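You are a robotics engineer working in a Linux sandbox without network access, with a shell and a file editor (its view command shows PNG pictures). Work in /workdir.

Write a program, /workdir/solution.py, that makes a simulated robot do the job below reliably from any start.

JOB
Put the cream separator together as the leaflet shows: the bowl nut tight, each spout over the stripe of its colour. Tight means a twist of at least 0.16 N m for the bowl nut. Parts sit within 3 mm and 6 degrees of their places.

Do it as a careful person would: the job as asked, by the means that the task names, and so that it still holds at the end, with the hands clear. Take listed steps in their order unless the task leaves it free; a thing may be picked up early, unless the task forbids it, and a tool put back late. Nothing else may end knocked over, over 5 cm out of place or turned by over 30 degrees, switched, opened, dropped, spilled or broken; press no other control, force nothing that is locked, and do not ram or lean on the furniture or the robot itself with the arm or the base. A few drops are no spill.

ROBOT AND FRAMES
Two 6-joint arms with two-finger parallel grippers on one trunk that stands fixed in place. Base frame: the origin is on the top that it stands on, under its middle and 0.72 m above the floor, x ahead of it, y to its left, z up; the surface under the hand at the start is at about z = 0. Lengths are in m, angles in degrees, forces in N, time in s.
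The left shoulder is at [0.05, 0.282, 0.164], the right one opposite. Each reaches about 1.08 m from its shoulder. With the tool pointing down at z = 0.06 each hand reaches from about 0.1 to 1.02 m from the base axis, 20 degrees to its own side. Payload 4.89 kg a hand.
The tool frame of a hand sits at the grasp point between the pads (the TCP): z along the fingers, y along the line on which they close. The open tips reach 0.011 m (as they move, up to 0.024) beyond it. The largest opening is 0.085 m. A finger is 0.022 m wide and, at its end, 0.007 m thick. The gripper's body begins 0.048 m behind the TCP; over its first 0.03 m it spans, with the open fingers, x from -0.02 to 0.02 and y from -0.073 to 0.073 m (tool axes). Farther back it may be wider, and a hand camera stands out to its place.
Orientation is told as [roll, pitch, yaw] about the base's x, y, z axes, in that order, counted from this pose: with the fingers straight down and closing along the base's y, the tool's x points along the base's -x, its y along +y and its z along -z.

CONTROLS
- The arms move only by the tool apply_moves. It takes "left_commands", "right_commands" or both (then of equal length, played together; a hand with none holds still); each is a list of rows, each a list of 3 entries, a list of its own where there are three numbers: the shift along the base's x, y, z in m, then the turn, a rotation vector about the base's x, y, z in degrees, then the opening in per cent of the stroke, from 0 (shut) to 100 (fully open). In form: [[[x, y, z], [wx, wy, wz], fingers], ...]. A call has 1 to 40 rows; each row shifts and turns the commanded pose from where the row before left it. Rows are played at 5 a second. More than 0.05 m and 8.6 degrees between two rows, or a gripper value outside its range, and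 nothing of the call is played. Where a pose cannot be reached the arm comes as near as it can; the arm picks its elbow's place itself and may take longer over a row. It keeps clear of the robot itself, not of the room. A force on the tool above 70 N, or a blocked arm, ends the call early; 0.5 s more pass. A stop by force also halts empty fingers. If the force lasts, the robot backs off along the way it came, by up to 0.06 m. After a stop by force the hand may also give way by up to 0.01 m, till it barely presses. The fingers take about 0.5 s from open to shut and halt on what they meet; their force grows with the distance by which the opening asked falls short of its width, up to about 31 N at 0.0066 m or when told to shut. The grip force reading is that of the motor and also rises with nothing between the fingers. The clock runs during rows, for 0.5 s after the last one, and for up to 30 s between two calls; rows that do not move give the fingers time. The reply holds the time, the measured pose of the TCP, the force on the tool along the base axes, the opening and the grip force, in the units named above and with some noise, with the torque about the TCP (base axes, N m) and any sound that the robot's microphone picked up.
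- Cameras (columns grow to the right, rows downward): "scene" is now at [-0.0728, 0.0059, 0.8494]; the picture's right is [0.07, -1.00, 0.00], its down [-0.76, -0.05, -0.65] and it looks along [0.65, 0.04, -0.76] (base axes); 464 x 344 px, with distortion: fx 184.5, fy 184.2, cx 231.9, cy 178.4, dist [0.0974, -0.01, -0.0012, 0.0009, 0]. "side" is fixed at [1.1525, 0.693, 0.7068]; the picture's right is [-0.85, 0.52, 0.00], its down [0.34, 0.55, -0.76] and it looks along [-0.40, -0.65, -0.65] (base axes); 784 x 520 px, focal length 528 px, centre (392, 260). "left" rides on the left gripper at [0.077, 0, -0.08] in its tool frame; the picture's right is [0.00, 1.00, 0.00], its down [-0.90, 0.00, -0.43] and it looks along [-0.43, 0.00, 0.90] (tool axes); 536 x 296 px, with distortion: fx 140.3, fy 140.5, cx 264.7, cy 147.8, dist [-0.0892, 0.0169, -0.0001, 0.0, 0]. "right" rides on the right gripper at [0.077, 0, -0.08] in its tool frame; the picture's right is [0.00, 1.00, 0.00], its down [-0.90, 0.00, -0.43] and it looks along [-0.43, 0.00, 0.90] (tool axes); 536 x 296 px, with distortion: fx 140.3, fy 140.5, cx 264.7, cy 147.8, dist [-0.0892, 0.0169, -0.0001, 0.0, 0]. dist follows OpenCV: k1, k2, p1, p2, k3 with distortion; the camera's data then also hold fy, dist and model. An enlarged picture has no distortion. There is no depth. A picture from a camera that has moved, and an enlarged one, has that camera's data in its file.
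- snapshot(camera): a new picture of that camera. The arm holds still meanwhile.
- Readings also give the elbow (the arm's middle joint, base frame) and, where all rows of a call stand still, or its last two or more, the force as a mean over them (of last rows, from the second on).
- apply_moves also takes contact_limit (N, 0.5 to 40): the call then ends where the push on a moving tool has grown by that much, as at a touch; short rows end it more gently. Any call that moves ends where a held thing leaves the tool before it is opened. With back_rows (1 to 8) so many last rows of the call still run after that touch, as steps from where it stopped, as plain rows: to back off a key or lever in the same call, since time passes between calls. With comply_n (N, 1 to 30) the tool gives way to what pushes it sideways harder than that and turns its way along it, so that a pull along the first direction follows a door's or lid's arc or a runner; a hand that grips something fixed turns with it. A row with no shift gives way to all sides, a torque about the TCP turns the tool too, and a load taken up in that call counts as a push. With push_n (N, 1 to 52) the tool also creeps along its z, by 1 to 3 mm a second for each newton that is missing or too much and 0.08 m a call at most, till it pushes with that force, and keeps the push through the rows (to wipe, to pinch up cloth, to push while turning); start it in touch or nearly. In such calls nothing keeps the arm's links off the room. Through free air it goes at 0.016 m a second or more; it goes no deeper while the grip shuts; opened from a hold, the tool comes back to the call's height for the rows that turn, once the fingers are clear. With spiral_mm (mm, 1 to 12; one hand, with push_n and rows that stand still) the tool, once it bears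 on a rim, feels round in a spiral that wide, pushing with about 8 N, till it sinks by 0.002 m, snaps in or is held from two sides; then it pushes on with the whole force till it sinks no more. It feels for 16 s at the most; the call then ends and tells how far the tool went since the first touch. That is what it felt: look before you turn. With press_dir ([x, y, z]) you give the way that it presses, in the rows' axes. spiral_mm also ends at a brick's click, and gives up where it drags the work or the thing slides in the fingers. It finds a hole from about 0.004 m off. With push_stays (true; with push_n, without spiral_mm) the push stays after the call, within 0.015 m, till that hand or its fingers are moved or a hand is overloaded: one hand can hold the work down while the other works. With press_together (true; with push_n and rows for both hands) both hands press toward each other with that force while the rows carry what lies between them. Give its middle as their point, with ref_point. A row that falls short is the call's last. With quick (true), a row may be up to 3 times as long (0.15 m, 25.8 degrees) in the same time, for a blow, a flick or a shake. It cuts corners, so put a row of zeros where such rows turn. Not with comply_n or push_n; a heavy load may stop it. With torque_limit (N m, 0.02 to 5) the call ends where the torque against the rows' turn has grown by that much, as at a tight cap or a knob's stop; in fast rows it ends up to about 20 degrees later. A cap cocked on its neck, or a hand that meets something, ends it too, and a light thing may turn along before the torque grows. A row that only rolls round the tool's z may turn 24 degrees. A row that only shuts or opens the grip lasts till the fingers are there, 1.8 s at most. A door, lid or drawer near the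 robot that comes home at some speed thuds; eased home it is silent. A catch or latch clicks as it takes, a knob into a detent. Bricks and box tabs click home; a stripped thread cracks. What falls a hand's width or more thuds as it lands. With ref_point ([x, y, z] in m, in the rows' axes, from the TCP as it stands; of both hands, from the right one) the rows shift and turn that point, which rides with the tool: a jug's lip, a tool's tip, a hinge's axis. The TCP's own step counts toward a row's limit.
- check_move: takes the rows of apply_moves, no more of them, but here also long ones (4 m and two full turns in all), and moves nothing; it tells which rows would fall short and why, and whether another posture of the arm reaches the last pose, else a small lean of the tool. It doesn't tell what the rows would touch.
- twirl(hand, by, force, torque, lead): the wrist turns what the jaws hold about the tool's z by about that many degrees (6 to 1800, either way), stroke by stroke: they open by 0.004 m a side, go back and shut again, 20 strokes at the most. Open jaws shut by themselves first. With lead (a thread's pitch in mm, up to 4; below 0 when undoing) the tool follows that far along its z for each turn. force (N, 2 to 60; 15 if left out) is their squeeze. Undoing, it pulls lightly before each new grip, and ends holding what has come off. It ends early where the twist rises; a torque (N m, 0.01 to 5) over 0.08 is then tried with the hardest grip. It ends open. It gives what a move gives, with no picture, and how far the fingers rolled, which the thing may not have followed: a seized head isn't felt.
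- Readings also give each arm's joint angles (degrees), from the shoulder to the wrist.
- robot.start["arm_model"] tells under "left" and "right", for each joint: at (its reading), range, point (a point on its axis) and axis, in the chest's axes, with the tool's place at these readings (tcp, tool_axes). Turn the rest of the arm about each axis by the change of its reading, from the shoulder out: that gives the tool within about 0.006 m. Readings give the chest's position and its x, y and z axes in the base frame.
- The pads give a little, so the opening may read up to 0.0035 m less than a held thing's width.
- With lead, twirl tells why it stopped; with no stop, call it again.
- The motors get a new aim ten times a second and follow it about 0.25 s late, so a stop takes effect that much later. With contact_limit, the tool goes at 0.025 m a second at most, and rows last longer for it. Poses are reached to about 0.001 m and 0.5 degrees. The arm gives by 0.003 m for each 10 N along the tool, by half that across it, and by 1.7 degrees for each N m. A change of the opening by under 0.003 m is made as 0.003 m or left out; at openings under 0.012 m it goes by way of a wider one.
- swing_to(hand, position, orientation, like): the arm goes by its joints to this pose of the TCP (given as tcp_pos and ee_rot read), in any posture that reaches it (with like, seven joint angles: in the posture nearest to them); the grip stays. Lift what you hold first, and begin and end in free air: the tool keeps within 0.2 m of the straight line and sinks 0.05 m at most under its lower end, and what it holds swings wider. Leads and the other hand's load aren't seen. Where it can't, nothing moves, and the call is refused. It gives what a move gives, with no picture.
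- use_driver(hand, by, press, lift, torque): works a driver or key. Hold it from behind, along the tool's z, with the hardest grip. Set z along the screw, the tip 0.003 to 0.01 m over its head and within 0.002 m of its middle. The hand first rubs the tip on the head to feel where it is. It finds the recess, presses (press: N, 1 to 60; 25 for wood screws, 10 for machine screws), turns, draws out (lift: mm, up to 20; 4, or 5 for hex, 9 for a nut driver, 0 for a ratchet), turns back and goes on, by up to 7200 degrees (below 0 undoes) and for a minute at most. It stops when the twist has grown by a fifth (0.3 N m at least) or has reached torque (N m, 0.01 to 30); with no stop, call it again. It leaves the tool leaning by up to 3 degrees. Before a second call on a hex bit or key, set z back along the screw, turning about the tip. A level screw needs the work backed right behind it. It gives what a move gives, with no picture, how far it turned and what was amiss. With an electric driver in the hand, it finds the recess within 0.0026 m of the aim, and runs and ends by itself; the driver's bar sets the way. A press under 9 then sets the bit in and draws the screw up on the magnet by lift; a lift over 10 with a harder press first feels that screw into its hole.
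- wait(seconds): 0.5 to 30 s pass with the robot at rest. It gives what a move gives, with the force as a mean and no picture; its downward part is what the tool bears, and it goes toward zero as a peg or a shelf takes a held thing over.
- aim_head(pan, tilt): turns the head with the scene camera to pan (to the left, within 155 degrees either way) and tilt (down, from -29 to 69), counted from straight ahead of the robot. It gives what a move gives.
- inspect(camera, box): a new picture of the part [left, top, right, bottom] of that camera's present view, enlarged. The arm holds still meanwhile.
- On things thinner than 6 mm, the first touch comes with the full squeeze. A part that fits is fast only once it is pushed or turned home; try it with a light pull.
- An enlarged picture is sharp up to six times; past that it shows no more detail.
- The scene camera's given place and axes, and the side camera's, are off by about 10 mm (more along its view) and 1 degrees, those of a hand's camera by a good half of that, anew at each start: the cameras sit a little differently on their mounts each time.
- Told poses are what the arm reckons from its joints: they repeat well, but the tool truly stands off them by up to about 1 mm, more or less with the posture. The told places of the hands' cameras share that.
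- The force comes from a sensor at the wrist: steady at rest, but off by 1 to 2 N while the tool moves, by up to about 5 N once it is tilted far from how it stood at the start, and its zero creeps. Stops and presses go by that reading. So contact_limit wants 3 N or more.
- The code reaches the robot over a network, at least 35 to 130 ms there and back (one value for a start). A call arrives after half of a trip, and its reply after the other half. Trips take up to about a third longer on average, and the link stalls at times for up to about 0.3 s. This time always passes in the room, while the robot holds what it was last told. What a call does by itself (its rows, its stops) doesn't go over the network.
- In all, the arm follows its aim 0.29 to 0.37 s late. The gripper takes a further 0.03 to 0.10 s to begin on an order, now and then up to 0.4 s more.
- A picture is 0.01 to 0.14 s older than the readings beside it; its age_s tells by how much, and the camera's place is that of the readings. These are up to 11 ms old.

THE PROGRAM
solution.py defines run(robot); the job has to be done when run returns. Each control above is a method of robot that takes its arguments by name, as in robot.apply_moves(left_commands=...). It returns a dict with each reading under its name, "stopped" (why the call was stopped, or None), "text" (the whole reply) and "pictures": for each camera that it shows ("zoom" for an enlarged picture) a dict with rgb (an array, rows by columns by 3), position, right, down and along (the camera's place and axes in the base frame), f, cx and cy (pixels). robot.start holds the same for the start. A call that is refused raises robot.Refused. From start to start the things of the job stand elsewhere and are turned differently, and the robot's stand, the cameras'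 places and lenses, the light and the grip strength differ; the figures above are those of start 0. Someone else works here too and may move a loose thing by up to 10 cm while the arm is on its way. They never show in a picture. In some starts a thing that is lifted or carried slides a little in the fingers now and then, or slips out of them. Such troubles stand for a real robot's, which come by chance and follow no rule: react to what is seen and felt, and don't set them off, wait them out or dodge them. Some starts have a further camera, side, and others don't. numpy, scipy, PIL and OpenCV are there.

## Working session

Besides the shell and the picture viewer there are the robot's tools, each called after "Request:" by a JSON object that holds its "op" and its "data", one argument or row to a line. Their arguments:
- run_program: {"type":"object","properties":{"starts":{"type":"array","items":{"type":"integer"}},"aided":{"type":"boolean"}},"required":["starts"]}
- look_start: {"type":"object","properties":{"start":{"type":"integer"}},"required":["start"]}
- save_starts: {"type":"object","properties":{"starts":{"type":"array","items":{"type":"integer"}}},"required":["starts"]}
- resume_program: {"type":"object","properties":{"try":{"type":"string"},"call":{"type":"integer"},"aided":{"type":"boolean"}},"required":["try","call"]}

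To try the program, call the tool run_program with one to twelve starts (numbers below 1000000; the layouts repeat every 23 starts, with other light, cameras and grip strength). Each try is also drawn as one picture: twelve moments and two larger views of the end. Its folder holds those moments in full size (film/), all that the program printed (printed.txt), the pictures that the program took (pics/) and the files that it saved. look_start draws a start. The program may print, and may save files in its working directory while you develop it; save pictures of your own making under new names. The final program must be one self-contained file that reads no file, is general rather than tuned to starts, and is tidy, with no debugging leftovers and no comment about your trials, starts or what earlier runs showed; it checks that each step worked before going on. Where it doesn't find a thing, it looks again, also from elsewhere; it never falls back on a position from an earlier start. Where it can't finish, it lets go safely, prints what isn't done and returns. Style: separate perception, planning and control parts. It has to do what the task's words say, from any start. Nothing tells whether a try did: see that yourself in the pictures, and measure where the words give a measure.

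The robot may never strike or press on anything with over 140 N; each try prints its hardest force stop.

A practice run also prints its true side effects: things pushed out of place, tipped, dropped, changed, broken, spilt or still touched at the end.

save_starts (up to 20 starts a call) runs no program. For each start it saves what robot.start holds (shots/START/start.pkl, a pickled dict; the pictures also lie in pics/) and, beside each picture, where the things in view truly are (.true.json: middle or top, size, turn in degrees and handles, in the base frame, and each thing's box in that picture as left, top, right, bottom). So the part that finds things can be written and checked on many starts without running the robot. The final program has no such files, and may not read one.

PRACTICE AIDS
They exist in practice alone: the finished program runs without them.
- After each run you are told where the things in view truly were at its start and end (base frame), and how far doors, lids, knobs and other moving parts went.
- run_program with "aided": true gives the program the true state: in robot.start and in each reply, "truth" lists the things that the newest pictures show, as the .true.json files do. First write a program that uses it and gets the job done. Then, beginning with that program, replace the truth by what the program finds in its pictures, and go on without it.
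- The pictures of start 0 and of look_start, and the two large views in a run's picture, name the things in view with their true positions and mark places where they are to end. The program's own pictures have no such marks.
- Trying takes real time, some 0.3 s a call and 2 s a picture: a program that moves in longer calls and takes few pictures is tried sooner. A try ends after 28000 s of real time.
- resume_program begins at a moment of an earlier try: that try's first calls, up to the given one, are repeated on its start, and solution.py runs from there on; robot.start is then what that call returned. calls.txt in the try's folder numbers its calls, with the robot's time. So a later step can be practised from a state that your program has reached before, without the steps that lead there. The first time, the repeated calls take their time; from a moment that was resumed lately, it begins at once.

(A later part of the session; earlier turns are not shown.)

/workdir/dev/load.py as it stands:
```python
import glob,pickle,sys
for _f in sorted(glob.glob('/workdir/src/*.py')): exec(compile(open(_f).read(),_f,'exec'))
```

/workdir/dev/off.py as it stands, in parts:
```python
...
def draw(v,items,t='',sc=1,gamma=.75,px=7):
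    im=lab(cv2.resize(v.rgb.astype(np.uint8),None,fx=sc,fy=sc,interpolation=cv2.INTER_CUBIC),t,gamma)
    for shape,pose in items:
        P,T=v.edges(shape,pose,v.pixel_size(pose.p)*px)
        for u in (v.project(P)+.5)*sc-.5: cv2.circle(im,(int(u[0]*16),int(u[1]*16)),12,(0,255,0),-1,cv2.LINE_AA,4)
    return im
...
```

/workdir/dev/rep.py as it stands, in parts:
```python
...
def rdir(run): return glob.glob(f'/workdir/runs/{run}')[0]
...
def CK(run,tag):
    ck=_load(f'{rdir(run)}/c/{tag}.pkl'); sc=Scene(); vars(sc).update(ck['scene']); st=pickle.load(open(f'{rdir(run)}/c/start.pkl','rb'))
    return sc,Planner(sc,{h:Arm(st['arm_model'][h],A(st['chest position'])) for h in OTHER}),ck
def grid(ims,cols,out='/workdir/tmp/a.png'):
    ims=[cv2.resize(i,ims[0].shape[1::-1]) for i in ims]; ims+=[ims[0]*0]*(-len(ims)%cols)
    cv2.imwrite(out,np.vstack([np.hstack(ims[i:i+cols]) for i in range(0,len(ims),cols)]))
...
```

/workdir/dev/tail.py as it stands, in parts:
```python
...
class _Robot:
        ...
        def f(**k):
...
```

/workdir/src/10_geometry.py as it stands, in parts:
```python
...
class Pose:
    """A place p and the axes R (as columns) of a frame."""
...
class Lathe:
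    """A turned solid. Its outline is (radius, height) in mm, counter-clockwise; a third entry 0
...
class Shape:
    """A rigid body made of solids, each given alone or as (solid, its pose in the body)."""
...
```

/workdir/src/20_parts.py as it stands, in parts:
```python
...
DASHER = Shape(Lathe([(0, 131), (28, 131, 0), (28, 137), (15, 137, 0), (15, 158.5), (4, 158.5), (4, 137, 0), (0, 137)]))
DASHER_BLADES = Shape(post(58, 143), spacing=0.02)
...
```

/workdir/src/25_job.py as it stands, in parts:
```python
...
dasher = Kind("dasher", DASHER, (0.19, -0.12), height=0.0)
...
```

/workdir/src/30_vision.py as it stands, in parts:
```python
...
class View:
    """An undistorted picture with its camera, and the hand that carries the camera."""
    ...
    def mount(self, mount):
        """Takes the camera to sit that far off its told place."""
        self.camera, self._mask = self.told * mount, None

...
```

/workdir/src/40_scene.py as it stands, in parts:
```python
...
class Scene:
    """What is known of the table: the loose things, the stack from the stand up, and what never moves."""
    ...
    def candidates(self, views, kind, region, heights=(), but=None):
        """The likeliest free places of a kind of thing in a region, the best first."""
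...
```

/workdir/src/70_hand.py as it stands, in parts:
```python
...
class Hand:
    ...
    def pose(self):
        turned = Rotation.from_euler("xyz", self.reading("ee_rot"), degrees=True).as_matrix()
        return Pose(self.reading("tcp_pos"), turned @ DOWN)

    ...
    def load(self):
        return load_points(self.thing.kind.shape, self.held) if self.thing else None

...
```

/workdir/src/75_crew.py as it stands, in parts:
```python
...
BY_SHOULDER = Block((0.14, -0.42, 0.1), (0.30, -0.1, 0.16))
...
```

```bash
cd /workdir && cat build.py dev/tail.py dev/rep.py dev/sum.py tmp/sub.py tmp/t4.py
```

```text
"usage: build.py [final] [resume=runs/NNN_startS:TAG] [stop=N] [exp=file]"
import glob,sys,re
opt=dict(a.split('=') if '=' in a else (a,1) for a in sys.argv[1:])
txt='\n\n'.join(open(f).read().strip('\n')+'\n' for f in sorted(glob.glob('/workdir/src/*.py')))
if 'final' not in opt:
    res=None
    if 'resume' in opt:
        d,tag=opt['resume'].split(':'); res=f'/workdir/{d}/c/{tag}.pkl'
        print([l for l in open(f'/workdir/{d}/dev.txt') if f'==== {tag} ' in l])
    txt+=f"\nRESUME={res!r}; STOP_AT={opt.get('stop')}; EXPERIMENT={('/workdir/'+opt['exp']) if 'exp' in opt else None!r}\n"+open('/workdir/dev/tail.py').read()
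compile(txt,'solution.py','exec'); open('/workdir/solution.py','w').write(txt); print(len(txt.split('\n')),'lines')


# ======== DEV TAIL (not part of the final program)
import sys, types, pickle, time, io, traceback
_mod = types.ModuleType('sol'); sys.modules['sol'] = _mod
for _k, _v in list(globals().items()):
    if isinstance(_v, type) and _v.__module__ == __name__: _v.__module__ = 'sol'; setattr(_mod, _k, _v)
_G = globals()
_NAMED = {id(v): k for k, v in _G.items() if isinstance(v, (Kind, Shape))}
_NAMED.update({id(s): ('step', i) for i, s in enumerate(STEPS)})
class _P(pickle.Pickler):
    def persistent_id(s, o):
        if isinstance(o, View): return ('view', o.n, o.told.inverse() * o.camera)
        return _NAMED.get(id(o))
class _U(pickle.Unpickler):
    views = {}
    def persistent_load(s, k):
        if isinstance(k, str): return _G[k]
        if k[0] == 'step': return STEPS[k[1]]
        pic, tool, w = pickle.load(open(f'{s.dir}/v/{k[1]}.pkl', 'rb')); v = View(pic, k[2], tool, w); v.n = k[1]; return v
def _dump(o, path): _P(open(path, 'wb')).dump(o)
def _load(path):
    u = _U(open(path, 'rb')); u.dir = path.rsplit('/', 2)[0]; return u.load()
class _D: calls = 0; t = 0.0; truth = {}; nv = 0; nl = 0; log = None; job = None
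def _log(*a):
    if _D.log: print(f'{_D.calls:4d} {_D.t:6.1f}', *a, file=_D.log, flush=True)
def _mm(v): return '(' + ','.join(f'{x * 1000:.1f}' for x in v) + ')'
def _name(shape): return _NAMED.get(id(shape), 'STACK')
_TRUE = dict(FOOT='bowl foot', RING='rubber ring', DISTRIBUTOR='brass distributor', DISC='cone disc', TOP_CONE='green top cone', HOOD='bowl hood', NUT='bowl nut',
             CHAMBER='float chamber', FLOAT='tin float', TANK='milk tank', STOPPER='tap stopper', MILK_SPOUT='blue milk spout', CREAM_SPOUT='yellow cream spout')
def _vs_truth(shape, pose):
    mid = pose.out(shape.middle); ts = [t for t in _D.truth if t['name'] == _TRUE.get(_name(shape))]
    if not ts: return ''
    t = min(ts, key=lambda t: np.linalg.norm(mid - t['centre']))
    return f" | true{_mm(np.array(t['centre']) - mid)} tilt {t['tilt']}" + (f" yaw {t['yaw']}" if 'SPOUT' in _name(shape) else '')
class _Robot:
    def __init__(s, robot, start): s.r = robot; s.start = start; s.Refused = robot.Refused
    def __getattr__(s, name):
        def f(**k):
            r = getattr(s.r, name)(**k); _D.calls += 1; _D.t = r.get('time', _D.t)
            if r.get('truth') and name == 'inspect': _D.truth = r['truth']
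            odd = [l[:160] for l in r['text'].split('\n') if not l.startswith(('left_', 'right_', 'time', 'chest', 'head', 'left joints', 'right joints', 'stops so', 'hardest'))]
            if name == 'apply_moves':
                side = [x for x in k if x.endswith('commands')][0].split('_')[0]; rows = k[side + '_commands']
                R = Rotation.from_euler('xyz', r[side + '_ee_rot'], degrees=True).as_matrix() @ DOWN
                _log(f"    {side[0]} {len(rows)}{'c' * ('contact_limit' in k)}{'t' * ('torque_limit' in k)} {_mm(r[side + '_tcp_pos'])} {np.round(tool_angles(R), 1)} w{r[side + '_gripper_width'] * 1000:.1f} F{r[side + '_contact_force']} Mz{r[side + '_moment'][2]}",
                     'STOP' if r['stopped'] else '', *[l for l in odd if 'asked' not in l])
                if 'leant' in r['text']: print('LEANT', _D.calls, [l for l in odd if 'leant' in l])
            return r
        return f
def _patch():
    import os
    os.makedirs('v', exist_ok=True); os.makedirs('l', exist_ok=True); os.makedirs('c', exist_ok=True); _D.log = open('dev.txt', 'w')
    init = View.__init__
    def vinit(s, picture, mount=None, tool=None, width=0.085):
        init(s, picture, mount, tool, width); _D.nv += 1; s.n = _D.nv
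        if tool is not None: pickle.dump((dict(picture), tool, width), open(f'v/{s.n}.pkl', 'wb'))
    View.__init__ = vinit
    loc = _G['locate']
    def locate(views, shape, poses, *a, **k):
        f = loc(views, shape, poses, *a, **k); who = sys._getframe(1).f_code.co_name
        if who not in ('calibrate', 'fit_lying_stopper'):
            _D.nl += 1; _dump((who, views, shape, poses, a, k, f), f'l/{_D.nl}.pkl'); ref = poses[len(poses) // 2]
            if who == 'take_seat': ref = ref.raised(-.007)
            _log(f"  L{_D.nl} {who} {_name(shape)} s{f.support:.2f} n{f.count} d{_mm(f.pose.p - ref.p)} a{angle(f.pose.axis, ref.axis):.1f} tilt{f.pose.tilt:.1f}"
                 + (f' yaw{f.pose.yaw:.1f}' if 'SPOUT' in _name(shape) else '') + _vs_truth(shape, f.pose))
        return f
    _G['locate'] = locate
    def wrap_(cls, name, show):
        old = getattr(cls, name)
        def new(s, *a, **k):
            t = time.process_time(); r = old(s, *a, **k); txt = show(s, r, *a)
            if txt: _log(name, txt, f'[{time.process_time() - t:.1f}s]')
            return r
        setattr(cls, name, new)
    def way(s, w, thing, *a):
        return f"{thing.kind.name} " + (f"{w.side} {np.round(tool_angles(w.pick.tool.R))}>{np.round(tool_angles(w.place.tool.R))} from {_mm(w.start.p)} drop {w.place.drop:.3f} c{w.pick.cost:.1f},{w.place.cost:.1f}" if w else 'NONE')
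    for n in ('fitting', 'relay', 'refuge'): wrap_(Planner, n, way)
    wrap_(Hand, 'twist', lambda s, r: f'{r:.3f}')
    wrap_(Scout, 'calibrate', lambda s, r, h: f"{h.side} {len(r)} views {_mm(h.mount.p)} base {_mm(s.scene.stack[0].pose.p)}")
    wrap_(Scene, 'confirm', lambda s, r, v, th, *a: r is not True and f'{th.kind.name} {r}')
    def search(s, r, v, th, region):
        _D.nl += 1; _dump(('search', v, s, th, region), f'l/{_D.nl}.pkl'); return f'L{_D.nl} {th.kind.name} {r} {_mm(th.pose.p)} tilt {th.pose.tilt:.0f}' + _vs_truth(th.kind.shape, th.pose)
    wrap_(Scene, 'search', search)
    wrap_(Scout, 'take_stock', lambda s, r: f"stripes {list(s.scene.stripes.values())} missing {[k.name for k in (*ON_BOARD, stopper) if s.scene.lacks(k)]} furniture "
          + ' '.join(_mm(p.p - s.scene.stack[0].pose.p) for p in list(s.scene.furniture.values())[:2]) + ' stopper ' + ' '.join(_mm(t.middle) + f'{t.pose.tilt:.0f}' for t in s.scene.loose if t.kind is stopper))
    ins = Job.insist
    def insist(s, task, action):
        n = len(s.scene.stack) - 1; tag = f"{n}{'t' if task.startswith('tight') else ''}"
        _dump(dict(scene=vars(s.scene), tight=s.tight, calls=_D.calls, hands={k: (h.mount, h.opening, h.lens, h.told_camera) for k, h in s.crew.hands.items()}), f'c/{tag}.pkl')
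        _log(f'==== {tag} {task}')
        if STOP_AT is not None and n >= STOP_AT: raise Trouble('dev stop')
        return ins(s, task, action)
    Job.insist = insist
    tinit = Trouble.__init__
    def trouble(s, text): tinit(s, text); _log('!!!!', text)
    Trouble.__init__ = trouble
def run(robot):
    _patch(); start = robot.start
    if RESUME:
        ck = _load(RESUME); start = {**pickle.load(open(RESUME.rsplit('/', 2)[0] + '/c/start.pkl', 'rb')), **{k: v for k, v in robot.start.items() if k != 'pictures'}}; _D.calls = ck['calls']
    pickle.dump(dict(start), open('c/start.pkl', 'wb'))
    job = _D.job = Job(_Robot(robot, start))
    if RESUME:
        vars(job.scene).update(ck['scene']); job.tight = ck['tight']
        for k, h in job.crew.hands.items(): h.mount, h.opening, h.lens, h.told_camera = ck['hands'][k]
    try:
        if EXPERIMENT: exec(open(EXPERIMENT).read(), _G); experiment(job); return
        job.assemble()
    except Trouble as trouble: print(f"Giving up: {trouble}")
    except Exception: traceback.print_exc(file=sys.stdout)
    job.withdraw(); job.report(); print(f'dev: {_D.calls} calls, {_D.t:.0f} s, cpu {time.process_time():.0f}')
"offline replay helpers: L(run,n) loads a logged locate call; show(run,[n...]) draws them to tmp/a.png"
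exec(open('/workdir/dev/off.py').read())
RESUME=STOP_AT=EXPERIMENT=None
exec(open('/workdir/dev/tail.py').read())
def rdir(run): return glob.glob(f'/workdir/runs/{run}')[0]
def L(run,n): return _load(f'{rdir(run)}/l/{n}.pkl')
def CK(run,tag):
    ck=_load(f'{rdir(run)}/c/{tag}.pkl'); sc=Scene(); vars(sc).update(ck['scene']); st=pickle.load(open(f'{rdir(run)}/c/start.pkl','rb'))
    return sc,Planner(sc,{h:Arm(st['arm_model'][h],A(st['chest position'])) for h in OTHER}),ck
def grid(ims,cols,out='/workdir/tmp/a.png'):
    ims=[cv2.resize(i,ims[0].shape[1::-1]) for i in ims]; ims+=[ims[0]*0]*(-len(ims)%cols)
    cv2.imwrite(out,np.vstack([np.hstack(ims[i:i+cols]) for i in range(0,len(ims),cols)]))
def show(items,cols=3,sc=1,last=False):
    ims=[]
    for run,n in items:
        r=L(run,n)
        if r[0]=='search': ims+=[draw(v,[r[3].solid],f'{n} search',sc) for v in r[1][:3]]; continue
        who,views,shape,poses,a,k,f=r
        for v in (views[-1:] if last else views):
            im=lab(cv2.resize(v.rgb.astype(np.uint8),None,fx=sc,fy=sc,interpolation=cv2.INTER_CUBIC),f'{n} {who} {_name(shape)} {f.support:.2f}',.75)
            P,T=v.edges(shape,f.pose,v.pixel_size(f.pose.p)*9,a[2] if len(a)>2 else ())
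            for u in (v.project(P)+.5)*sc-.5: cv2.circle(im,(int(u[0]*16),int(u[1]*16)),12,(0,255,0),-1,cv2.LINE_AA,4)
            ims.append(im)
    grid(ims,cols)
if __name__=='__main__' and sys.argv[0].endswith('rep.py'): show([(sys.argv[1],int(n)) for n in sys.argv[2:]])
def blame(room,tool,near=.03):
    links,roll,spare=room.arm.posture(tool); o=[]
    for k,l in enumerate(links):
        c,r=link_balls([l])
        for sh,p in room.solids:
            d=(sh.distance(p.into(c))-r).min()
            if d<near: o.append(f'{k}:{_name(sh)}:{d*1000:.0f}')
    e=links[0][1]-links[0][0]
    return f'bearing {room.arm.bearing(tool):.1f} elev {np.degrees(np.arctan2(e[2],e@level(room.arm.bearing(tool)))):.1f} spare {spare:.3f}',o
"per-step digest of dev.txt: sum.py RUN [steps regex]"
import sys,re,glob
for d in sorted(glob.glob(f'/workdir/runs/{sys.argv[1]}')):
    print('##',d.split('/')[-1]); L=open(d+'/dev.txt').read().split('\n'); idx=[i for i,l in enumerate(L) if '====' in l]+[len(L)]
    for a,b in zip(idx,idx[1:]):
        S=[l for l in L[a:b] if l]; name=S[0].split('====')[1].replace('fitting the ','').strip()
        if len(sys.argv)>2 and not re.search(sys.argv[2],name): continue
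        o=[f"{name[:14]:14s} {float(S[-1].split()[1])-float(S[0].split()[1]):3.0f}s"]
        f=[l for l in S if ' fitting ' in l and '====' not in l and 'NONE' not in l]
        if f: m=re.search(r'(left|right) \[(.*?)\]>\[(.*?)\].*drop (\S+)',f[-1]); o.append(f"{m[1][0]} {'/'.join(x.rstrip('.') for x in m[2].split()[:2])}>{m[3].split()[0].rstrip('.')}")
        for l in S:
            m=re.search(r'L(\d+) (find_held|take_seat|sight_stack) \S+ s(\S+) n(\d+) d(\S+) a(\S+) tilt(\S+)( yaw\S+)?( \| true(\S+) tilt (\S+))?',l)
            if m:
                if m[2]=='sight_stack': o.append(f"S{m[3][1:]}{m[5]}")
                elif m[2]=='find_held': o.append(f"H{m[3][1:]}{m[5]}a{m[6]}")
                else: o.append(f"=L{m[1]} {m[3][1:]}{m[5]}t{m[7]}{m[8] or ''}"+(f" T{m[10]}t{m[11]}" if m[9] else ''))
            elif '!!!!' in l: o.append('!'+l.split('!!!!')[1][:25])
            elif 'leant' in l: o.append('LEANT')
            elif 'twist' in l: o.append(l.split()[3])
            elif re.search(r'\dc .*STOP',l): o.append('^')
            elif ' relay ' in l: o.append('RELAY')
        print(' '.join(o))
def sub(f,a,b,n=1):
    p=f'/workdir/src/{f}'; s=open(p).read(); assert s.count(a)>=1,(f,a); open(p,'w').write(s.replace(a,b) if n==0 else s.replace(a,b,n))
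def cut(f,a,b,new):
    p=f'/workdir/src/{f}'; s=open(p).read(); i=s.index(a); j=s.index(b,i) if b else len(s); open(p,'w').write(s[:i]+new+s[j:])
import sys; sys.argv=sys.argv[:1]
exec(open('/workdir/tmp/t3.py').read())
from collections import Counter
def why(pl,side,th,grip,pose,hold,drop=0):
    room=pl.room(side,th); tool=(pose*hold).raised(drop); links,roll,spare=room.arm.posture(tool)
    if spare<SPARE_REACH or abs(roll)>162: return 'reach'
    c,r=link_balls(links)
    for sh,p in room.solids:
        if (sh.distance(p.into(c))-r-.002).min()<0: return 'link:'+nm(sh)
    if room.arm_room(tool)<CLOSE: return 'other'
    for w in (grip.opening,grip.width):
        P,N=gripper_points(round(w/MM)); P=tool.out(P)
        for sh,p in room.solids:
            d=sh.distance(p.into(P))-N
            if d.min()<CLOSE: return f'grip:{nm(sh)}:{d.min()*1000:.0f}:need{N[d.argmin()]*1000:.0f}'
    return 'ok' if pl.stop(side,th,grip,pose,hold,drop) else 'hover/floor'
def nm(sh): return [k for k,v in globals().items() if v is sh and k.isupper()][:1].__repr__()
def table(pl,th,pose,drop=0,sides=OTHER):
    for side in sides:
        for c,g,pitch,holds in pl.holds(th.kind,None,15): print(side,g.height,pitch,dict(Counter(why(pl,side,th,g,pose,h,drop) for h in holds)))
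def upto(sc,kind,n=0):
    for st in STEPS:
        if st.kind is kind:
            if n==0: return st
            n-=1
        th=min((x for x in sc.loose if x.kind is st.kind),key=lambda x:gap(x.pose.p,sc.stack[0].pose.p)); sc.loose.remove(th); th.pose=sc.seat(st).raised(-NUT_RUN*bool(st.screw)); sc.stack.append(th)
get=lambda sc,k:[t for t in sc.loose if t.kind is k][0]
```

```bash
cd /workdir && cat dev/off.py; for s in 24 26 27 28 30 31 33 34 36 37 40 41; do grep -h "take_stock\|calibrate right" runs/020_start$s/dev.txt | cut -c1-220; done; head -20 runs/020_start33/dev.txt
```

```text
"offline access to the survey data"
exec(open('/workdir/dev/load.py').read())
sys.path.insert(0,'/workdir/dev'); from mont import mont,lab
import time
A=np.array; np.set_printoptions(precision=4,suppress=True,linewidth=200)
STARTS=[2,5,8,9,11,13,14,17,18]
def load(s,run='015'):
    d=pickle.load(open(f'/workdir/runs/{run}_start{s}/log.pkl','rb'))
    try: mm=pickle.load(open(f'/workdir/tmp/mm{s}.pkl','rb'))
    except Exception: mm=None
    for e in d['log']: e['v']=View(e['pic'],mm and Pose(**mm[e['hand']]),Pose(*e['tcp']),e['w'])
    d['views']=lambda tag,hand=None:[e['v'] for e in d['log'] if e['tag']==tag and hand in(None,e['hand'])]
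    return d
def draw(v,items,t='',sc=1,gamma=.75,px=7):
    im=lab(cv2.resize(v.rgb.astype(np.uint8),None,fx=sc,fy=sc,interpolation=cv2.INTER_CUBIC),t,gamma)
    for shape,pose in items:
        P,T=v.edges(shape,pose,v.pixel_size(pose.p)*px)
        for u in (v.project(P)+.5)*sc-.5: cv2.circle(im,(int(u[0]*16),int(u[1]*16)),12,(0,255,0),-1,cv2.LINE_AA,4)
    return im
def pm(m): return np.round(m.p*1000,1),np.round(Rotation.from_matrix(m.R).as_rotvec(degrees=True),2)
  50   86.0 calibrate right 5 views (1.5,-3.7,-12.3) base (770.5,-210.9,10.0) [0.7s]
  50   86.0 take_stock stripes [np.int64(270), np.int64(90)] missing [] furniture (-515.3,-167.8,-10.0) (-205.1,-135.0,-11.0) stopper (615.5,-16.0,15.8)98 [50.6s]
  50   84.2 calibrate right 5 views (-2.7,-5.5,0.7) base (720.2,-59.9,10.0) [0.6s]
  50   84.2 take_stock stripes [np.int64(270), np.int64(90)] missing [] furniture (-512.2,-176.3,-10.0) (-185.1,-193.0,-11.0) stopper (596.5,205.2,17.9)84 [49.6s]
  50   84.4 calibrate right 5 views (-2.4,-4.7,0.6) base (719.6,-110.0,10.0) [0.7s]
  50   84.4 take_stock stripes [np.int64(270), np.int64(90)] missing [] furniture (-515.8,-169.1,-10.0) (-190.4,-179.1,-11.0) stopper (602.8,36.6,16.2)84 [51.2s]
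  50   82.3 calibrate right 5 views (0.6,3.1,1.0) base (721.3,-61.1,10.0) [0.6s]
  50   82.3 take_stock stripes [np.int64(270), np.int64(91)] missing [] furniture (-515.4,-169.5,-10.0) (-188.5,-214.3,-11.0) stopper (478.1,-253.0,20.1)96 [50.2s]
  50   83.2 calibrate right 5 views (-5.7,3.7,-4.6) base (721.7,-60.1,10.0) [0.7s]
  50   83.2 take_stock stripes [np.int64(270), np.int64(91)] missing [] furniture (-515.3,-170.8,-10.0) (-185.0,-194.1,-11.0) stopper (600.3,-96.9,16.3)84 [50.2s]
  50   82.9 calibrate right 5 views (0.2,7.1,-4.0) base (722.6,-61.1,10.0) [0.6s]
  50   82.9 take_stock stripes [np.int64(270), np.int64(91)] missing [] furniture (-514.9,-169.6,-10.0) (-169.1,-186.6,-11.0) stopper (553.1,70.2,3.9)86 [48.3s]
  50   84.2 calibrate right 5 views (1.7,1.9,-5.7) base (720.3,-111.5,10.0) [0.7s]
  50   84.2 take_stock stripes [np.int64(270), np.int64(90)] missing [] furniture (-480.9,-118.9,-10.0) (-171.8,-137.4,-11.0) stopper (578.3,150.1,15.1)77 [52.6s]
  50   83.3 calibrate right 5 views (-0.3,-2.1,6.4) base (721.9,-110.3,10.0) [0.7s]
  50   83.3 take_stock stripes [np.int64(269), np.int64(90)] missing [] furniture (-517.0,-166.6,-10.0) (-177.6,-230.5,-11.0) stopper (593.3,-6.3,18.3)81 [49.3s]
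  50   86.3 calibrate right 5 views (-2.4,3.3,-8.5) base (721.8,-9.7,10.0) [0.7s]
  50   86.3 take_stock stripes [np.int64(270), np.int64(91)] missing [] furniture (-511.4,-167.9,-10.0) (-180.4,-235.6,-11.0) stopper (537.0,28.9,42.2)0 [51.4s]
  50   83.2 calibrate right 5 views (1.5,7.6,9.6) base (720.7,-110.9,10.0) [0.6s]
  50   83.2 take_stock stripes [np.int64(270), np.int64(90)] missing [] furniture (-478.1,-100.0,-10.0) (-197.5,-149.3,-11.0) stopper (571.4,22.4,11.8)75 [52.1s]
  50   82.7 calibrate right 5 views (0.2,-4.8,-8.1) base (720.0,-160.7,10.0) [0.7s]
  50   82.7 take_stock stripes [np.int64(270), np.int64(89)] missing [] furniture (-516.1,-168.3,-10.0) (-186.5,-164.8,-11.0) stopper (575.1,97.0,14.2)97 [51.8s]
  50   88.3 calibrate right 5 views (-0.5,10.3,-11.9) base (771.5,-210.2,10.0) [0.7s]
  50   88.3 take_stock stripes [np.int64(270), np.int64(91)] missing [] furniture (-514.5,-167.9,-10.0) (-188.6,-169.1,-11.0) stopper (686.7,-66.6,17.5)84 [50.0s]
   1    1.2     l 2 (464.6,96.9,389.3) [ 0.  -0.1  0. ] w85.1 F[0.3, 0.1, -0.5] Mz0.0 
   2    3.1     r 6 (374.0,-291.9,389.9) [ 0. -0.  0.] w85.1 F[-0.3, -0.9, -0.8] Mz0.01 
   3    5.3     l 7 (450.3,320.2,430.3) [ 0.  -0.1 -0.1] w85.1 F[-0.3, 0.0, -0.3] Mz0.02 
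   4    8.8     r 14 (340.3,-150.5,380.2) [-99.8  12.3   0.3] w85.1 F[0.1, -1.6, -0.3] Mz0.01 
   7   16.9     r 35 (619.2,-279.9,379.3) [165.   14.9  -0.3] w85.1 F[0.4, -0.3, -0.6] Mz0.01 
   8   16.9   L1 find_leaflet LEAFLET s0.60 n164 d(0.6,8.2,0.0) a1.0 tilt29.3
   9   22.3     r 22 (640.6,-300.4,340.0) [0.  4.8 0.2] w85.1 F[0.3, -0.4, 0.2] Mz0.02 
  12   24.4     r 6 (839.4,-300.1,299.4) [ 0.1 20.2 -0.2] w85.1 F[-0.7, 0.0, 0.4] Mz-0.01 
  14   26.8     r 8 (639.9,-119.9,340.4) [-0.1  4.7 -0.1] w85.1 F[0.3, -0.8, -0.1] Mz0.03 
  17   28.9     r 6 (840.2,-120.2,299.8) [-0.1 19.9  0.3] w85.1 F[-0.5, 0.2, 1.4] Mz-0.04 
  19   31.9     r 11 (450.4,-290.1,429.9) [-0.   0.4 -0.2] w85.1 F[0.7, 0.1, 0.3] Mz0.02 
  20   34.6     l 9 (639.7,59.9,340.4) [0.2 4.9 0.1] w85.1 F[0.2, 0.1, -0.1] Mz0.0 
  23   36.6     l 6 (840.3,60.3,299.7) [ 0.  20.2  0. ] w85.1 F[-0.1, -0.4, -0.4] Mz0.02 
  25   39.2     l 9 (640.7,329.8,339.6) [-0.2  5.2 -0.1] w85.1 F[0.1, -0.3, -0.3] Mz0.0 
  28   41.3     l 6 (840.3,329.5,300.0) [ 0.  20.   0.2] w85.1 F[0.2, -0.6, -0.1] Mz0.03 
  30   47.3     l 11 (702.4,-94.4,259.2) [-29.2  11.8  -0. ] w85.1 F[0.5, 0.3, -0.2] Mz-0.01 
  32   51.5     l 17 (701.4,-126.5,164.7) [-1.494e+02  0.000e+00 -1.000e-01] w85.1 F[0.1, 0.5, 0.1] Mz0.02 
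  34   55.7     l 17 (746.1,-118.7,162.1) [-29.1  12.1  -0.3] w85.1 F[0.5, 0.0, -0.1] Mz0.0 
  36   59.9     l 17 (728.0,-75.1,164.6) [90.8 -0.1  0.2] w85.1 F[0.5, 0.3, -0.1] Mz0.0 
  38   62.0     l 6 (721.1,-99.3,242.2) [130.5  -0.   -0.2] w85.1 F[0.1, 0.2, -0.7] Mz-0.01 
```

```bash
cd /workdir && cat > tmp/d1.py <<'E'
exec(open('/workdir/dev/rep.py').read())
def V(run,n,mount=None):
    pic,tool,w=pickle.load(open(f'{rdir(run)}/v/{n}.pkl','rb')); return View(pic,mount,tool,w)
ims=[]
for s in (33,37,27,41):
    run=f'020_start{s}'; sc,pl,ck=CK(run,0); m=ck['hands']['right'][0]
    tp=Pose((sc.stack[0].pose.p+[-.515,-.17,0])*[1,1,0])
    for n in (3,4):
        v=V(run,n,m); ims.append(draw(v,[(DASHER,sc.furniture[DASHER_BLADES]),(DASHER,tp)],f'{s} {n}'))
        for mm in (None,m):
            if n==3:
                v.mount(mm or Pose()); c=Scene().candidates([v],dasher,BY_SHOULDER); print(s,[(round(f.support,2),f.count,np.round((f.pose.p-tp.p)[:2]*1000)) for f in c])
grid(ims,2)
E
python3 tmp/d1.py
```

```text
33 [(np.float64(0.45), 103, array([ 1., -1.])), (np.float64(0.29), 113, array([35., 48.])), (np.float64(0.27), 118, array([38., 71.])), (np.float64(0.19), 100, array([-54.,  -6.])), (np.float64(0.18), 115, array([68., 46.])), (np.float64(0.13), 153, array([ 79., 173.]))]
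33 [(np.float64(0.44), 101, array([-1.,  1.])), (np.float64(0.31), 114, array([34., 51.])), (np.float64(0.27), 118, array([38., 73.])), (np.float64(0.24), 105, array([48.,  4.])), (np.float64(0.21), 100, array([-54.,  -4.])), (np.float64(0.14), 151, array([ 79., 177.]))]
37 [(np.float64(0.42), 105, array([-1., 13.])), (np.float64(0.27), 122, array([37., 83.])), (np.float64(0.24), 117, array([35., 62.])), (np.float64(0.19), 121, array([67., 59.])), (np.float64(0.08), 98, array([133., -70.])), (np.float64(0.07), 110, array([99., 17.]))]
37 [(np.float64(0.43), 107, array([-0.,  0.])), (np.float64(0.28), 117, array([35., 49.])), (np.float64(0.27), 123, array([37., 70.])), (np.float64(0.2), 120, array([68., 47.])), (np.float64(0.13), 129, array([ 21., 182.])), (np.float64(0.08), 98, array([132., -82.]))]
27 [(np.float64(0.44), 103, array([-4., -2.])), (np.float64(0.31), 114, array([33., 50.])), (np.float64(0.25), 118, array([37., 72.])), (np.float64(0.24), 106, array([46.,  2.])), (np.float64(0.21), 120, array([81., 64.])), (np.float64(0.18), 136, array([ 80., 176.]))]
27 [(np.float64(0.46), 103, array([-1.,  1.])), (np.float64(0.3), 114, array([35., 53.])), (np.float64(0.25), 120, array([39., 75.])), (np.float64(0.24), 105, array([48.,  5.])), (np.float64(0.2), 121, array([83., 67.])), (np.float64(0.18), 140, array([ 80., 178.]))]
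41 [(np.float64(0.46), 93, array([ 2., 12.])), (np.float64(0.24), 111, array([ 39., 118.])), (np.float64(0.2), 103, array([24., 80.])), (np.float64(0.17), 107, array([48., 89.])), (np.float64(0.16), 102, array([-77.,  85.])), (np.float64(0.13), 126, array([ 34., 173.]))]
41 [(np.float64(0.54), 91, array([0., 1.])), (np.float64(0.2), 100, array([22., 74.])), (np.float64(0.2), 86, array([-78.,  62.])), (np.float64(0.17), 91, array([-82.,  78.])), (np.float64(0.17), 102, array([48., 80.])), (np.float64(0.15), 93, array([54.,  8.]))]
```

View /workdir/tmp/a.png

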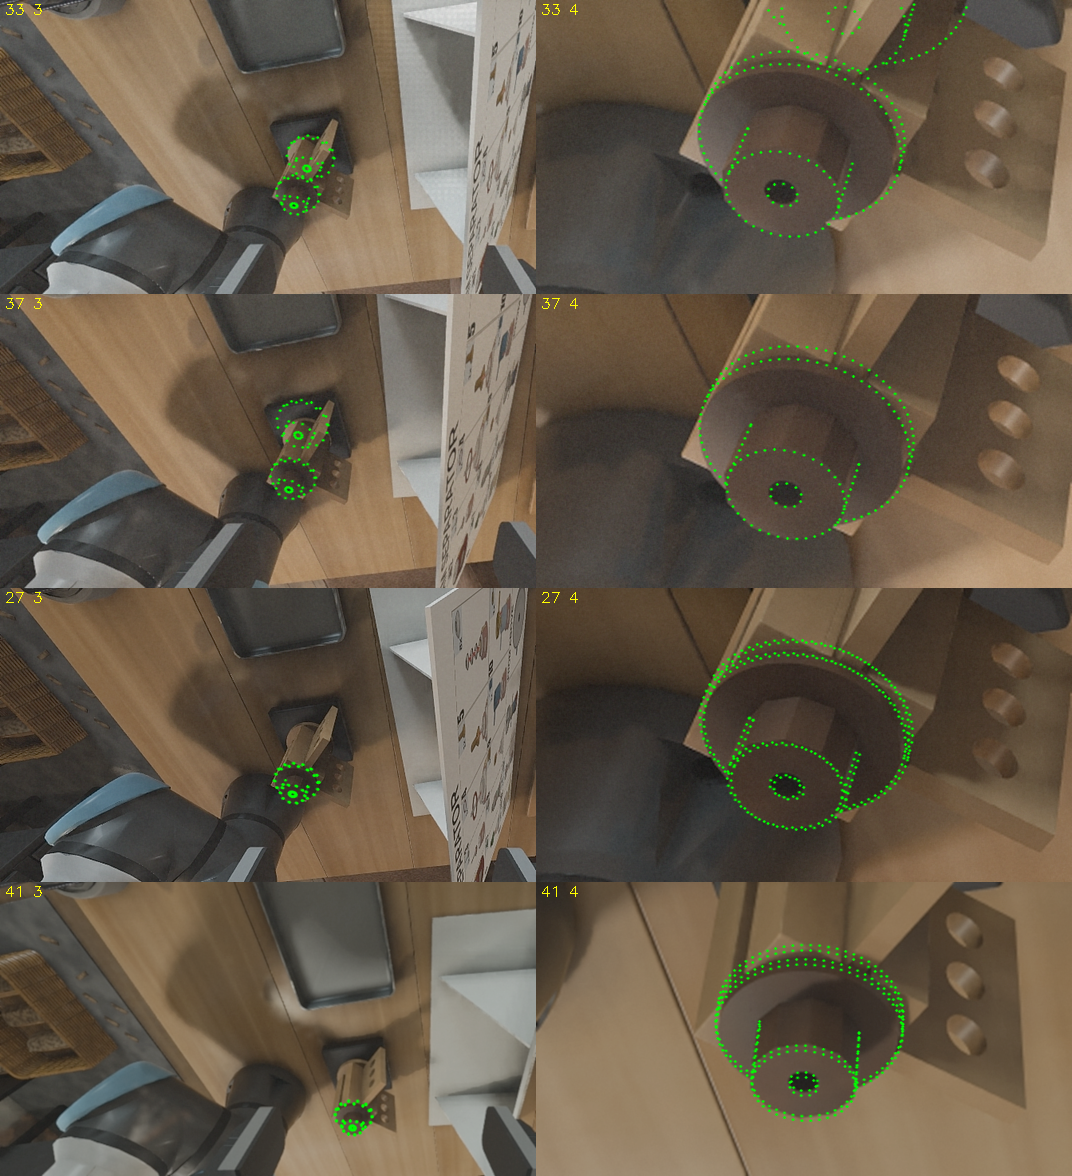

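```bash
cd /workdir && cat > tmp/d1.py <<'E'
exec(open('/workdir/dev/rep.py').read())
def V(run,n,mount=None):
    pic,tool,w=pickle.load(open(f'{rdir(run)}/v/{n}.pkl','rb')); return View(pic,mount,tool,w)
for nm,outl in (('old',None),('new',[(0, 135), (28, 135, 0), (28, 137), (15, 137, 0), (15, 158.5), (4, 158.5), (4, 137, 0), (0, 137)])):
  if outl: dasher.shape=Shape(Lathe(outl))
  for s in (24,26,27,28,30,31,33,34,36,37,40,41):
    run=f'020_start{s}'; sc,pl,ck=CK(run,0); m=ck['hands']['right'][0]
    tp=Pose((sc.stack[0].pose.p+[-.515,-.17,0])*[1,1,0])
    v=V(run,3,m); o=[]
    for mm in (None,m):
        v.mount(mm or Pose()); c=Scene().candidates([v],dasher,BY_SHOULDER); o.append([(float(round(f.support,2)),np.round((f.pose.p-tp.p)[:2]*1000).tolist()) for f in c[:2]])
    print(nm,s,o)
E
python3 tmp/d1.py; grep -n "====" runs/020_start41/dev.txt | tail -3; awk '/==== 14t/{f=1} f' runs/020_start41/dev.txt | cut -c1-200 | head -90
```

```text
old 24 [[(0.41, [-5.0, -3.0]), (0.15, [-79.0, 63.0])], [(0.44, [-0.0, 2.0]), (0.11, [22.0, 77.0])]]
old 26 [[(0.33, [3.0, -6.0]), (0.24, [38.0, 36.0])], [(0.32, [-1.0, 0.0]), (0.2, [30.0, 46.0])]]
old 27 [[(0.44, [-4.0, -2.0]), (0.31, [33.0, 50.0])], [(0.46, [-1.0, 1.0]), (0.3, [35.0, 53.0])]]
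old 28 [[(0.37, [2.0, 6.0]), (0.26, [37.0, 45.0])], [(0.37, [-0.0, 0.0]), (0.27, [35.0, 39.0])]]
old 30 [[(0.47, [10.0, -1.0]), (0.26, [44.0, 38.0])], [(0.47, [-0.0, -1.0]), (0.29, [33.0, 39.0])]]
old 31 [[(0.5, [-2.0, 9.0]), (0.3, [33.0, 47.0])], [(0.49, [-0.0, 0.0]), (0.34, [35.0, 39.0])]]
old 33 [[(0.45, [1.0, -1.0]), (0.29, [35.0, 48.0])], [(0.44, [-1.0, 1.0]), (0.31, [34.0, 51.0])]]
old 34 [[(0.46, [-6.0, -6.0]), (0.21, [32.0, 50.0])], [(0.43, [-3.0, 3.0]), (0.26, [34.0, 54.0])]]
old 36 [[(0.41, [4.0, 2.0]), (0.17, [34.0, 45.0])], [(0.45, [-1.0, -0.0]), (0.17, [32.0, 42.0])]]
old 37 [[(0.42, [-1.0, 13.0]), (0.27, [37.0, 83.0])], [(0.43, [-0.0, 0.0]), (0.28, [35.0, 49.0])]]
old 40 [[(0.53, [1.0, -4.0]), (0.24, [56.0, 3.0])], [(0.52, [-1.0, 2.0]), (0.26, [35.0, 65.0])]]
old 41 [[(0.46, [2.0, 12.0]), (0.24, [39.0, 118.0])], [(0.54, [0.0, 1.0]), (0.2, [22.0, 74.0])]]
new 24 [[(0.5, [-5.0, -3.0]), (0.11, [25.0, 165.0])], [(0.52, [-0.0, 1.0]), (0.22, [40.0, 115.0])]]
new 26 [[(0.37, [3.0, -7.0]), (0.21, [33.0, 40.0])], [(0.36, [-1.0, 0.0]), (0.28, [36.0, 43.0])]]
new 27 [[(0.49, [-3.0, -2.0]), (0.31, [34.0, 52.0])], [(0.5, [-1.0, 1.0]), (0.3, [36.0, 55.0])]]
new 28 [[(0.39, [2.0, 6.0]), (0.31, [38.0, 46.0])], [(0.4, [-0.0, 0.0]), (0.31, [36.0, 41.0])]]
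new 30 [[(0.49, [10.0, -1.0]), (0.31, [44.0, 39.0])], [(0.5, [-0.0, -1.0]), (0.33, [34.0, 40.0])]]
new 31 [[(0.51, [-2.0, 9.0]), (0.38, [33.0, 47.0])], [(0.55, [-0.0, -0.0]), (0.38, [35.0, 40.0])]]
new 33 [[(0.51, [0.0, -1.0]), (0.28, [39.0, 71.0])], [(0.5, [-1.0, 1.0]), (0.3, [36.0, 54.0])]]
new 34 [[(0.44, [-6.0, -6.0]), (0.29, [34.0, 51.0])], [(0.44, [-3.0, 3.0]), (0.29, [35.0, 56.0])]]
new 36 [[(0.42, [3.0, 2.0]), (0.21, [-65.0, -193.0])], [(0.49, [-1.0, -1.0]), (0.19, [30.0, 43.0])]]
new 37 [[(0.49, [-1.0, 12.0]), (0.28, [37.0, 83.0])], [(0.49, [-0.0, 0.0]), (0.28, [37.0, 70.0])]]
new 40 [[(0.64, [1.0, -5.0]), (0.25, [56.0, 4.0])], [(0.64, [-1.0, 1.0]), (0.29, [36.0, 68.0])]]
new 41 [[(0.52, [2.0, 11.0]), (0.27, [-116.0, 25.0])], [(0.65, [1.0, 1.0]), (0.21, [23.0, 77.0])]]
326: 275  497.6 ==== 12 fitting the bowl hood
351: 299  534.6 ==== 13 fitting the bowl nut
372: 318  561.0 ==== 14t tightening the nut
 318  561.0 ==== 14t tightening the nut
 319  565.6     r 16 (450.0,-290.5,429.8) [-0.2 -0.1  0.1] w45.3 F[0.2, -0.6, -0.3] Mz-0.02 
 320  569.6     l 16 (764.1,-206.1,206.5) [-23.9  79.1  -0.2] w85.3 F[3.8, 2.6, 2.1] Mz-0.44 
 321  573.9     l 18c (764.2,-206.3,127.2) [-23.9  79.1  -0.2] w85.3 F[3.9, 2.2, 1.4] Mz-0.41 
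 322  575.5     l 1 (764.2,-206.3,127.1) [-24.4  79.    0.6] w70.4 F[3.8, 2.4, 2.4] Mz-0.39 
 323  578.4     r 10 (770.7,-209.0,239.3) [ 6.2 -0.2 -0. ] w45.3 F[-0.2, -1.3, -0.2] Mz-0.02 
 324  579.5     r 1 (770.7,-209.2,239.4) [ 6.2 -0.1 -0. ] w38.1 F[0.2, -0.7, 0.2] Mz-0.02 
 325  581.6     r 7 (770.6,-209.2,239.3) [ 1.663e+02  1.000e-01 -3.000e-01] w38.1 F[-0.1, -1.2, -0.6] Mz0.0 
 326  584.4     r 10c (772.2,-209.8,208.3) [ 1.661e+02  1.000e-01 -3.000e-01] w38.1 F[0.2, -0.9, -0.7] Mz0.0 
 327  585.5     r 1 (772.1,-210.3,208.6) [166.1  -0.   -0.3] w29.1 F[-0.7, -3.1, 0.2] Mz-0.01 
 328  591.2     r 17t (771.9,-209.7,207.0) [-1.54e+02 -1.00e-01 -1.00e-01] w29.1 F[-0.6, -1.6, -0.9] Mz0.02 
 329  592.4     r 1 (771.8,-209.7,207.1) [-1.54e+02 -1.00e-01 -1.00e-01] w38.4 F[-0.2, -1.0, -0.7] Mz-0.01 
 330  595.9     r 14 (771.7,-209.6,206.8) [ 1.663e+02  1.000e-01 -1.000e-01] w38.4 F[0.4, -0.9, -0.6] Mz0.0 
 331  597.0     r 1 (771.6,-210.0,206.9) [166.3  -0.    0. ] w29.5 F[-0.3, -3.2, -0.9] Mz-0.01 
 332  602.4     r 17t (771.6,-209.9,205.3) [-1.541e+02 -1.000e-01 -2.000e-01] w29.5 F[-0.8, -1.5, -0.8] Mz0.01 
 333  603.5     r 1 (771.6,-209.9,205.3) [-1.541e+02 -1.000e-01 -2.000e-01] w39.1 F[0.3, -1.0, -1.0] Mz-0.01 
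 334  607.1     r 14 (772.4,-209.7,205.1) [ 1.66e+02 -1.00e-01 -2.00e-01] w39.1 F[0.5, -1.2, -0.4] Mz-0.02 
 335  608.2     r 1 (772.3,-210.2,205.3) [ 1.659e+02 -1.000e-01 -1.000e-01] w30.1 F[-0.7, -3.1, 0.1] Mz-0.02 
 336  614.1     r 16t (772.1,-209.6,203.7) [-153.8   -0.2   -0.2] w30.1 F[0.3, -1.5, -0.6] Mz0.02 
 337  615.3     r 1 (772.1,-209.5,203.8) [-1.538e+02 -2.000e-01 -1.000e-01] w38.1 F[0.5, -1.3, -0.9] Mz-0.02 
 338  618.8     r 14 (772.0,-209.5,203.7) [165.9   0.   -0.2] w38.1 F[0.3, -1.2, -0.6] Mz-0.02 
 339  619.9     r 1 (772.0,-210.0,204.0) [ 1.658e+02 -0.000e+00 -1.000e-01] w28.8 F[-0.3, -3.2, -0.3] Mz-0.03 
 340  626.3     r 16t (772.0,-209.9,202.4) [-1.539e+02 -1.000e-01 -2.000e-01] w28.8 F[0.6, -2.0, 1.4] Mz0.03 
 341  627.4     r 1 (771.8,-209.6,201.4) [-1.539e+02 -1.000e-01 -2.000e-01] w38.4 F[0.3, -1.0, -0.5] Mz0.0 
 342  630.9     r 14 (772.1,-209.6,201.7) [166.2  -0.2   0. ] w38.4 F[-0.2, -1.0, -0.6] Mz-0.01 
 343  632.1     r 2c (772.1,-209.6,201.8) [166.   -0.2   0. ] w38.4 F[0.0, -0.7, -0.7] Mz-0.01 
 344  633.2     r 1 (772.1,-210.0,201.9) [166.   -0.2   0. ] w30.1 F[-0.3, -2.6, -0.7] Mz-0.02 
 345  639.2     r 16t (771.9,-209.6,200.6) [-1.54e+02 -1.00e-01 -1.00e-01] w30.1 F[0.1, -1.1, -0.4] Mz0.01 
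 346  640.3     r 1 (771.9,-209.6,200.7) [-1.54e+02 -1.00e-01 -1.00e-01] w38.1 F[0.0, -0.8, -0.5] Mz-0.02 
 347  643.8     r 14 (772.0,-209.4,201.2) [ 1.66e+02  0.00e+00 -1.00e-01] w38.1 F[-0.2, -0.9, -0.6] Mz-0.03 
 348  645.0     r 1 (772.0,-209.8,201.3) [165.9  -0.    0. ] w30.1 F[-0.5, -2.7, -0.5] Mz-0.01 
 349  650.5     r 16t (772.0,-210.0,199.8) [-1.538e+02 -1.000e-01 -1.000e-01] w30.1 F[0.8, -1.4, 2.1] Mz0.02 
 350  651.6     r 1 (771.4,-209.7,199.3) [-1.54e+02 -1.00e-01 -1.00e-01] w38.1 F[-0.4, -0.9, -0.6] Mz0.0 
 351  655.2     r 14 (771.2,-209.6,199.1) [ 1.662e+02 -2.000e-01 -1.000e-01] w38.1 F[0.3, -0.3, -0.6] Mz-0.02 
 352  656.3     r 2c (772.5,-209.9,199.5) [ 1.661e+02 -1.000e-01 -1.000e-01] w38.1 F[0.4, -0.5, -0.5] Mz-0.01 
 353  657.4     r 1 (772.4,-210.4,200.1) [ 1.661e+02 -1.000e-01  0.000e+00] w28.8 F[-0.2, -2.2, -0.9] Mz-0.03 
 354  660.7     r 17t (771.4,-209.8,199.6) [19.2 -0.4 -0.3] w28.8 F[-0.5, -1.8, -1.0] Mz-0.08 STOP
 355  661.9     r 1 (771.4,-209.8,199.7) [20.1 -0.4 -0.3] w38.4 F[0.1, -1.0, -0.9] Mz-0.02 
 356  664.0     r 7 (771.3,-209.9,199.8) [ 1.665e+02 -3.000e-01 -1.000e-01] w38.4 F[-0.6, -1.0, -0.8] Mz-0.02 
 359  667.3 twist -0.023 [0.0s]
 360  668.5     r 1 (771.2,-209.7,200.1) [ 1.664e+02 -3.000e-01 -1.000e-01] w29.1 F[-0.4, -0.5, -0.4] Mz-0.02 
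 361  669.4     r 1 (771.2,-209.6,200.0) [ 1.567e+02 -4.000e-01 -1.000e-01] w29.1 F[0.1, -0.3, -0.9] Mz0.13 
 364  672.7 twist 0.073 [0.0s]
 365  673.6     r 1 (771.2,-209.6,200.0) [ 1.468e+02 -4.000e-01 -1.000e-01] w29.1 F[0.4, -1.0, -0.9] Mz0.21 
 368  677.0 twist 0.117 [0.0s]
 369  677.9     r 1 (771.2,-209.5,199.9) [136.6  -0.4  -0.2] w29.1 F[0.2, -0.6, -0.6] Mz0.26 
 372  681.2 twist 0.153 [0.0s]
 373  682.2     r 1 (771.1,-209.5,199.9) [126.8  -0.4  -0.2] w29.5 F[0.2, -1.1, -1.0] Mz0.27  the left forearm leant on something, up to 7 N
 376  685.5 twist 0.153 [0.0s]
 377  686.5     r 1 (771.2,-209.4,199.9) [116.8  -0.4  -0.2] w30.1 F[0.7, -0.4, -0.5] Mz0.18 
 380  689.8 twist 0.120 [0.0s]
 381  690.8     r 1 (771.3,-209.4,199.9) [106.4  -0.4  -0.3] w29.5 F[0.5, -1.0, -1.2] Mz0.03 
 384  694.2 twist 0.000 [0.0s]
 385  695.1     r 1 (771.3,-209.4,199.9) [97.1 -0.4 -0.2] w29.1 F[0.0, -0.4, -0.4] Mz0.32  the left forearm leant on something, up to 5 N
 388  698.5 twist 0.173 [0.0s]
 389  699.4     r 1 (771.4,-209.3,199.8) [86.6 -0.4 -0.3] w30.1 F[0.7, -0.8, -0.7] Mz0.2 
 392  702.7 twist 0.127 [0.0s]
 393  703.7     r 1 (771.5,-209.3,199.9) [76.3 -0.4 -0.3] w29.5 F[0.4, -0.9, -0.7] Mz0.09 
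 396  707.0 twist 0.040 [0.0s]
 397  707.9     r 1 (771.5,-209.3,199.9) [66.9 -0.4 -0.3] w29.1 F[0.4, -0.8, -0.7] Mz0.29 
 400  711.3 twist 0.140 [0.0s]
 401  712.2     r 1 (771.3,-209.7,199.8) [56.7 -0.3 -0.3] w30.1 F[1.5, 1.2, -1.0] Mz0.17 
 404  715.5 twist 0.103 [0.0s]
 405  716.5     r 1 (771.4,-209.7,199.8) [46.6 -0.4 -0.3] w29.5 F[0.1, -0.9, -0.5] Mz0.1 
 408  719.8 twist 0.020 [0.0s]
 409  720.7     r 1 (771.4,-209.7,199.8) [36.8 -0.4 -0.2] w29.1 F[0.0, -1.1, -0.6] Mz0.25 
 412  724.0 twist 0.117 [0.0s]
 413  725.0     r 1 (771.5,-209.7,199.8) [26.8 -0.4 -0.3] w30.1 F[0.3, -1.1, -0.5] Mz0.22 
 416  728.3 twist 0.123 [0.0s]
 417  729.4     r 1 (771.5,-209.7,199.7) [26.5 -0.4 -0.3] w45.3 F[0.2, -0.6, -0.4] Mz0.0 
 418  730.7     r 3 (771.1,-209.7,239.4) [26.5 -0.4 -0.3] w45.3 F[0.5, -1.0, -1.1] Mz-0.04 
 419  733.5     r 10 (449.7,-289.9,430.4) [-0.1 -0.1 -0.1] w45.3 F[0.5, -0.8, -0.3] Mz-0.01 
 420  734.6     l 1 (764.4,-206.1,127.0) [-24.2  78.9   0.3] w85.3 F[3.5, 2.0, 1.8] Mz-0.36 
 421  736.4     l 5 (763.6,-206.2,206.1) [-23.8  79.   -0.4] w85.3 F[3.4, 1.6, 1.4] Mz-0.31 
 421  736.4 !!!! the nut reached only 0.15 N m
 422  737.9     l 2 (764.6,-206.3,205.9) [-23.8  79.   -0.4] w85.3 F[3.3, 1.8, 1.4] Mz-0.34 
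 423  742.0     l 17c (763.9,-206.4,126.7) [-24.2  78.9   0.3] w85.3 F[3.6, 1.9, 1.8] Mz-0.35 
 424  743.2     l 1 (763.9,-206.1,126.8) [-24.2  78.9   0.4] w70.4 F[0.3, 2.0, 1.7] Mz-0.27 
 425  745.9     r 10 (771.4,-209.7,231.4) [ 6.1 -0.   0.2] w45.3 F[-0.3, -1.4, -0.3] Mz0.0 
 426  747.1     r 1 (771.3,-209.8,231.5) [ 6.  -0.   0.3] w38.1 F[-0.3, -1.6, -0.6] Mz-0.01 
 427  749.2     r 7 (771.2,-210.0,231.3) [166.3   0.2   0. ] w38.1 F[0.2, -1.0, -0.9] Mz-0.01 
 428  751.5     r 8c (771.9,-209.2,200.1) [166.1   0.2  -0. ] w38.1 F[0.4, -1.3, 0.0] Mz-0.01 
 429  752.7     r 1 (771.7,-210.0,200.3) [1.66e+02 2.00e-01 1.00e-01] w29.5 F[-0.2, -3.5, -0.2] Mz-0.02 
 430  753.6     r 16t (771.8,-210.0,200.0) [162.5   0.2   0.3] w29.1 F[-0.8, -2.0, -1.6] Mz-0.25 STOP
 431  754.7     r 1 (772.0,-210.0,200.2) [164.    0.2   0.2] w38.7 F[0.6, -1.0, -0.4] Mz0.0 
 432  755.7     r 1 (772.0,-210.0,200.2) [166.1   0.2   0.2] w38.7 F[0.6, -0.9, -0.8] Mz0.0 
 435  759.0 twist 0.000 [0.0s]
 436  760.2     r 1 (771.9,-210.2,200.3) [166.1   0.2   0.3] w29.1 F[0.0, -2.1, 0.0] Mz-0.02 
 437  761.1     r 1 (771.9,-210.2,200.3) [156.7   0.2   0.3] w29.1 F[0.4, -1.7, -0.2] Mz0.3 
 440  764.4 twist 0.163 [0.0s]
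```

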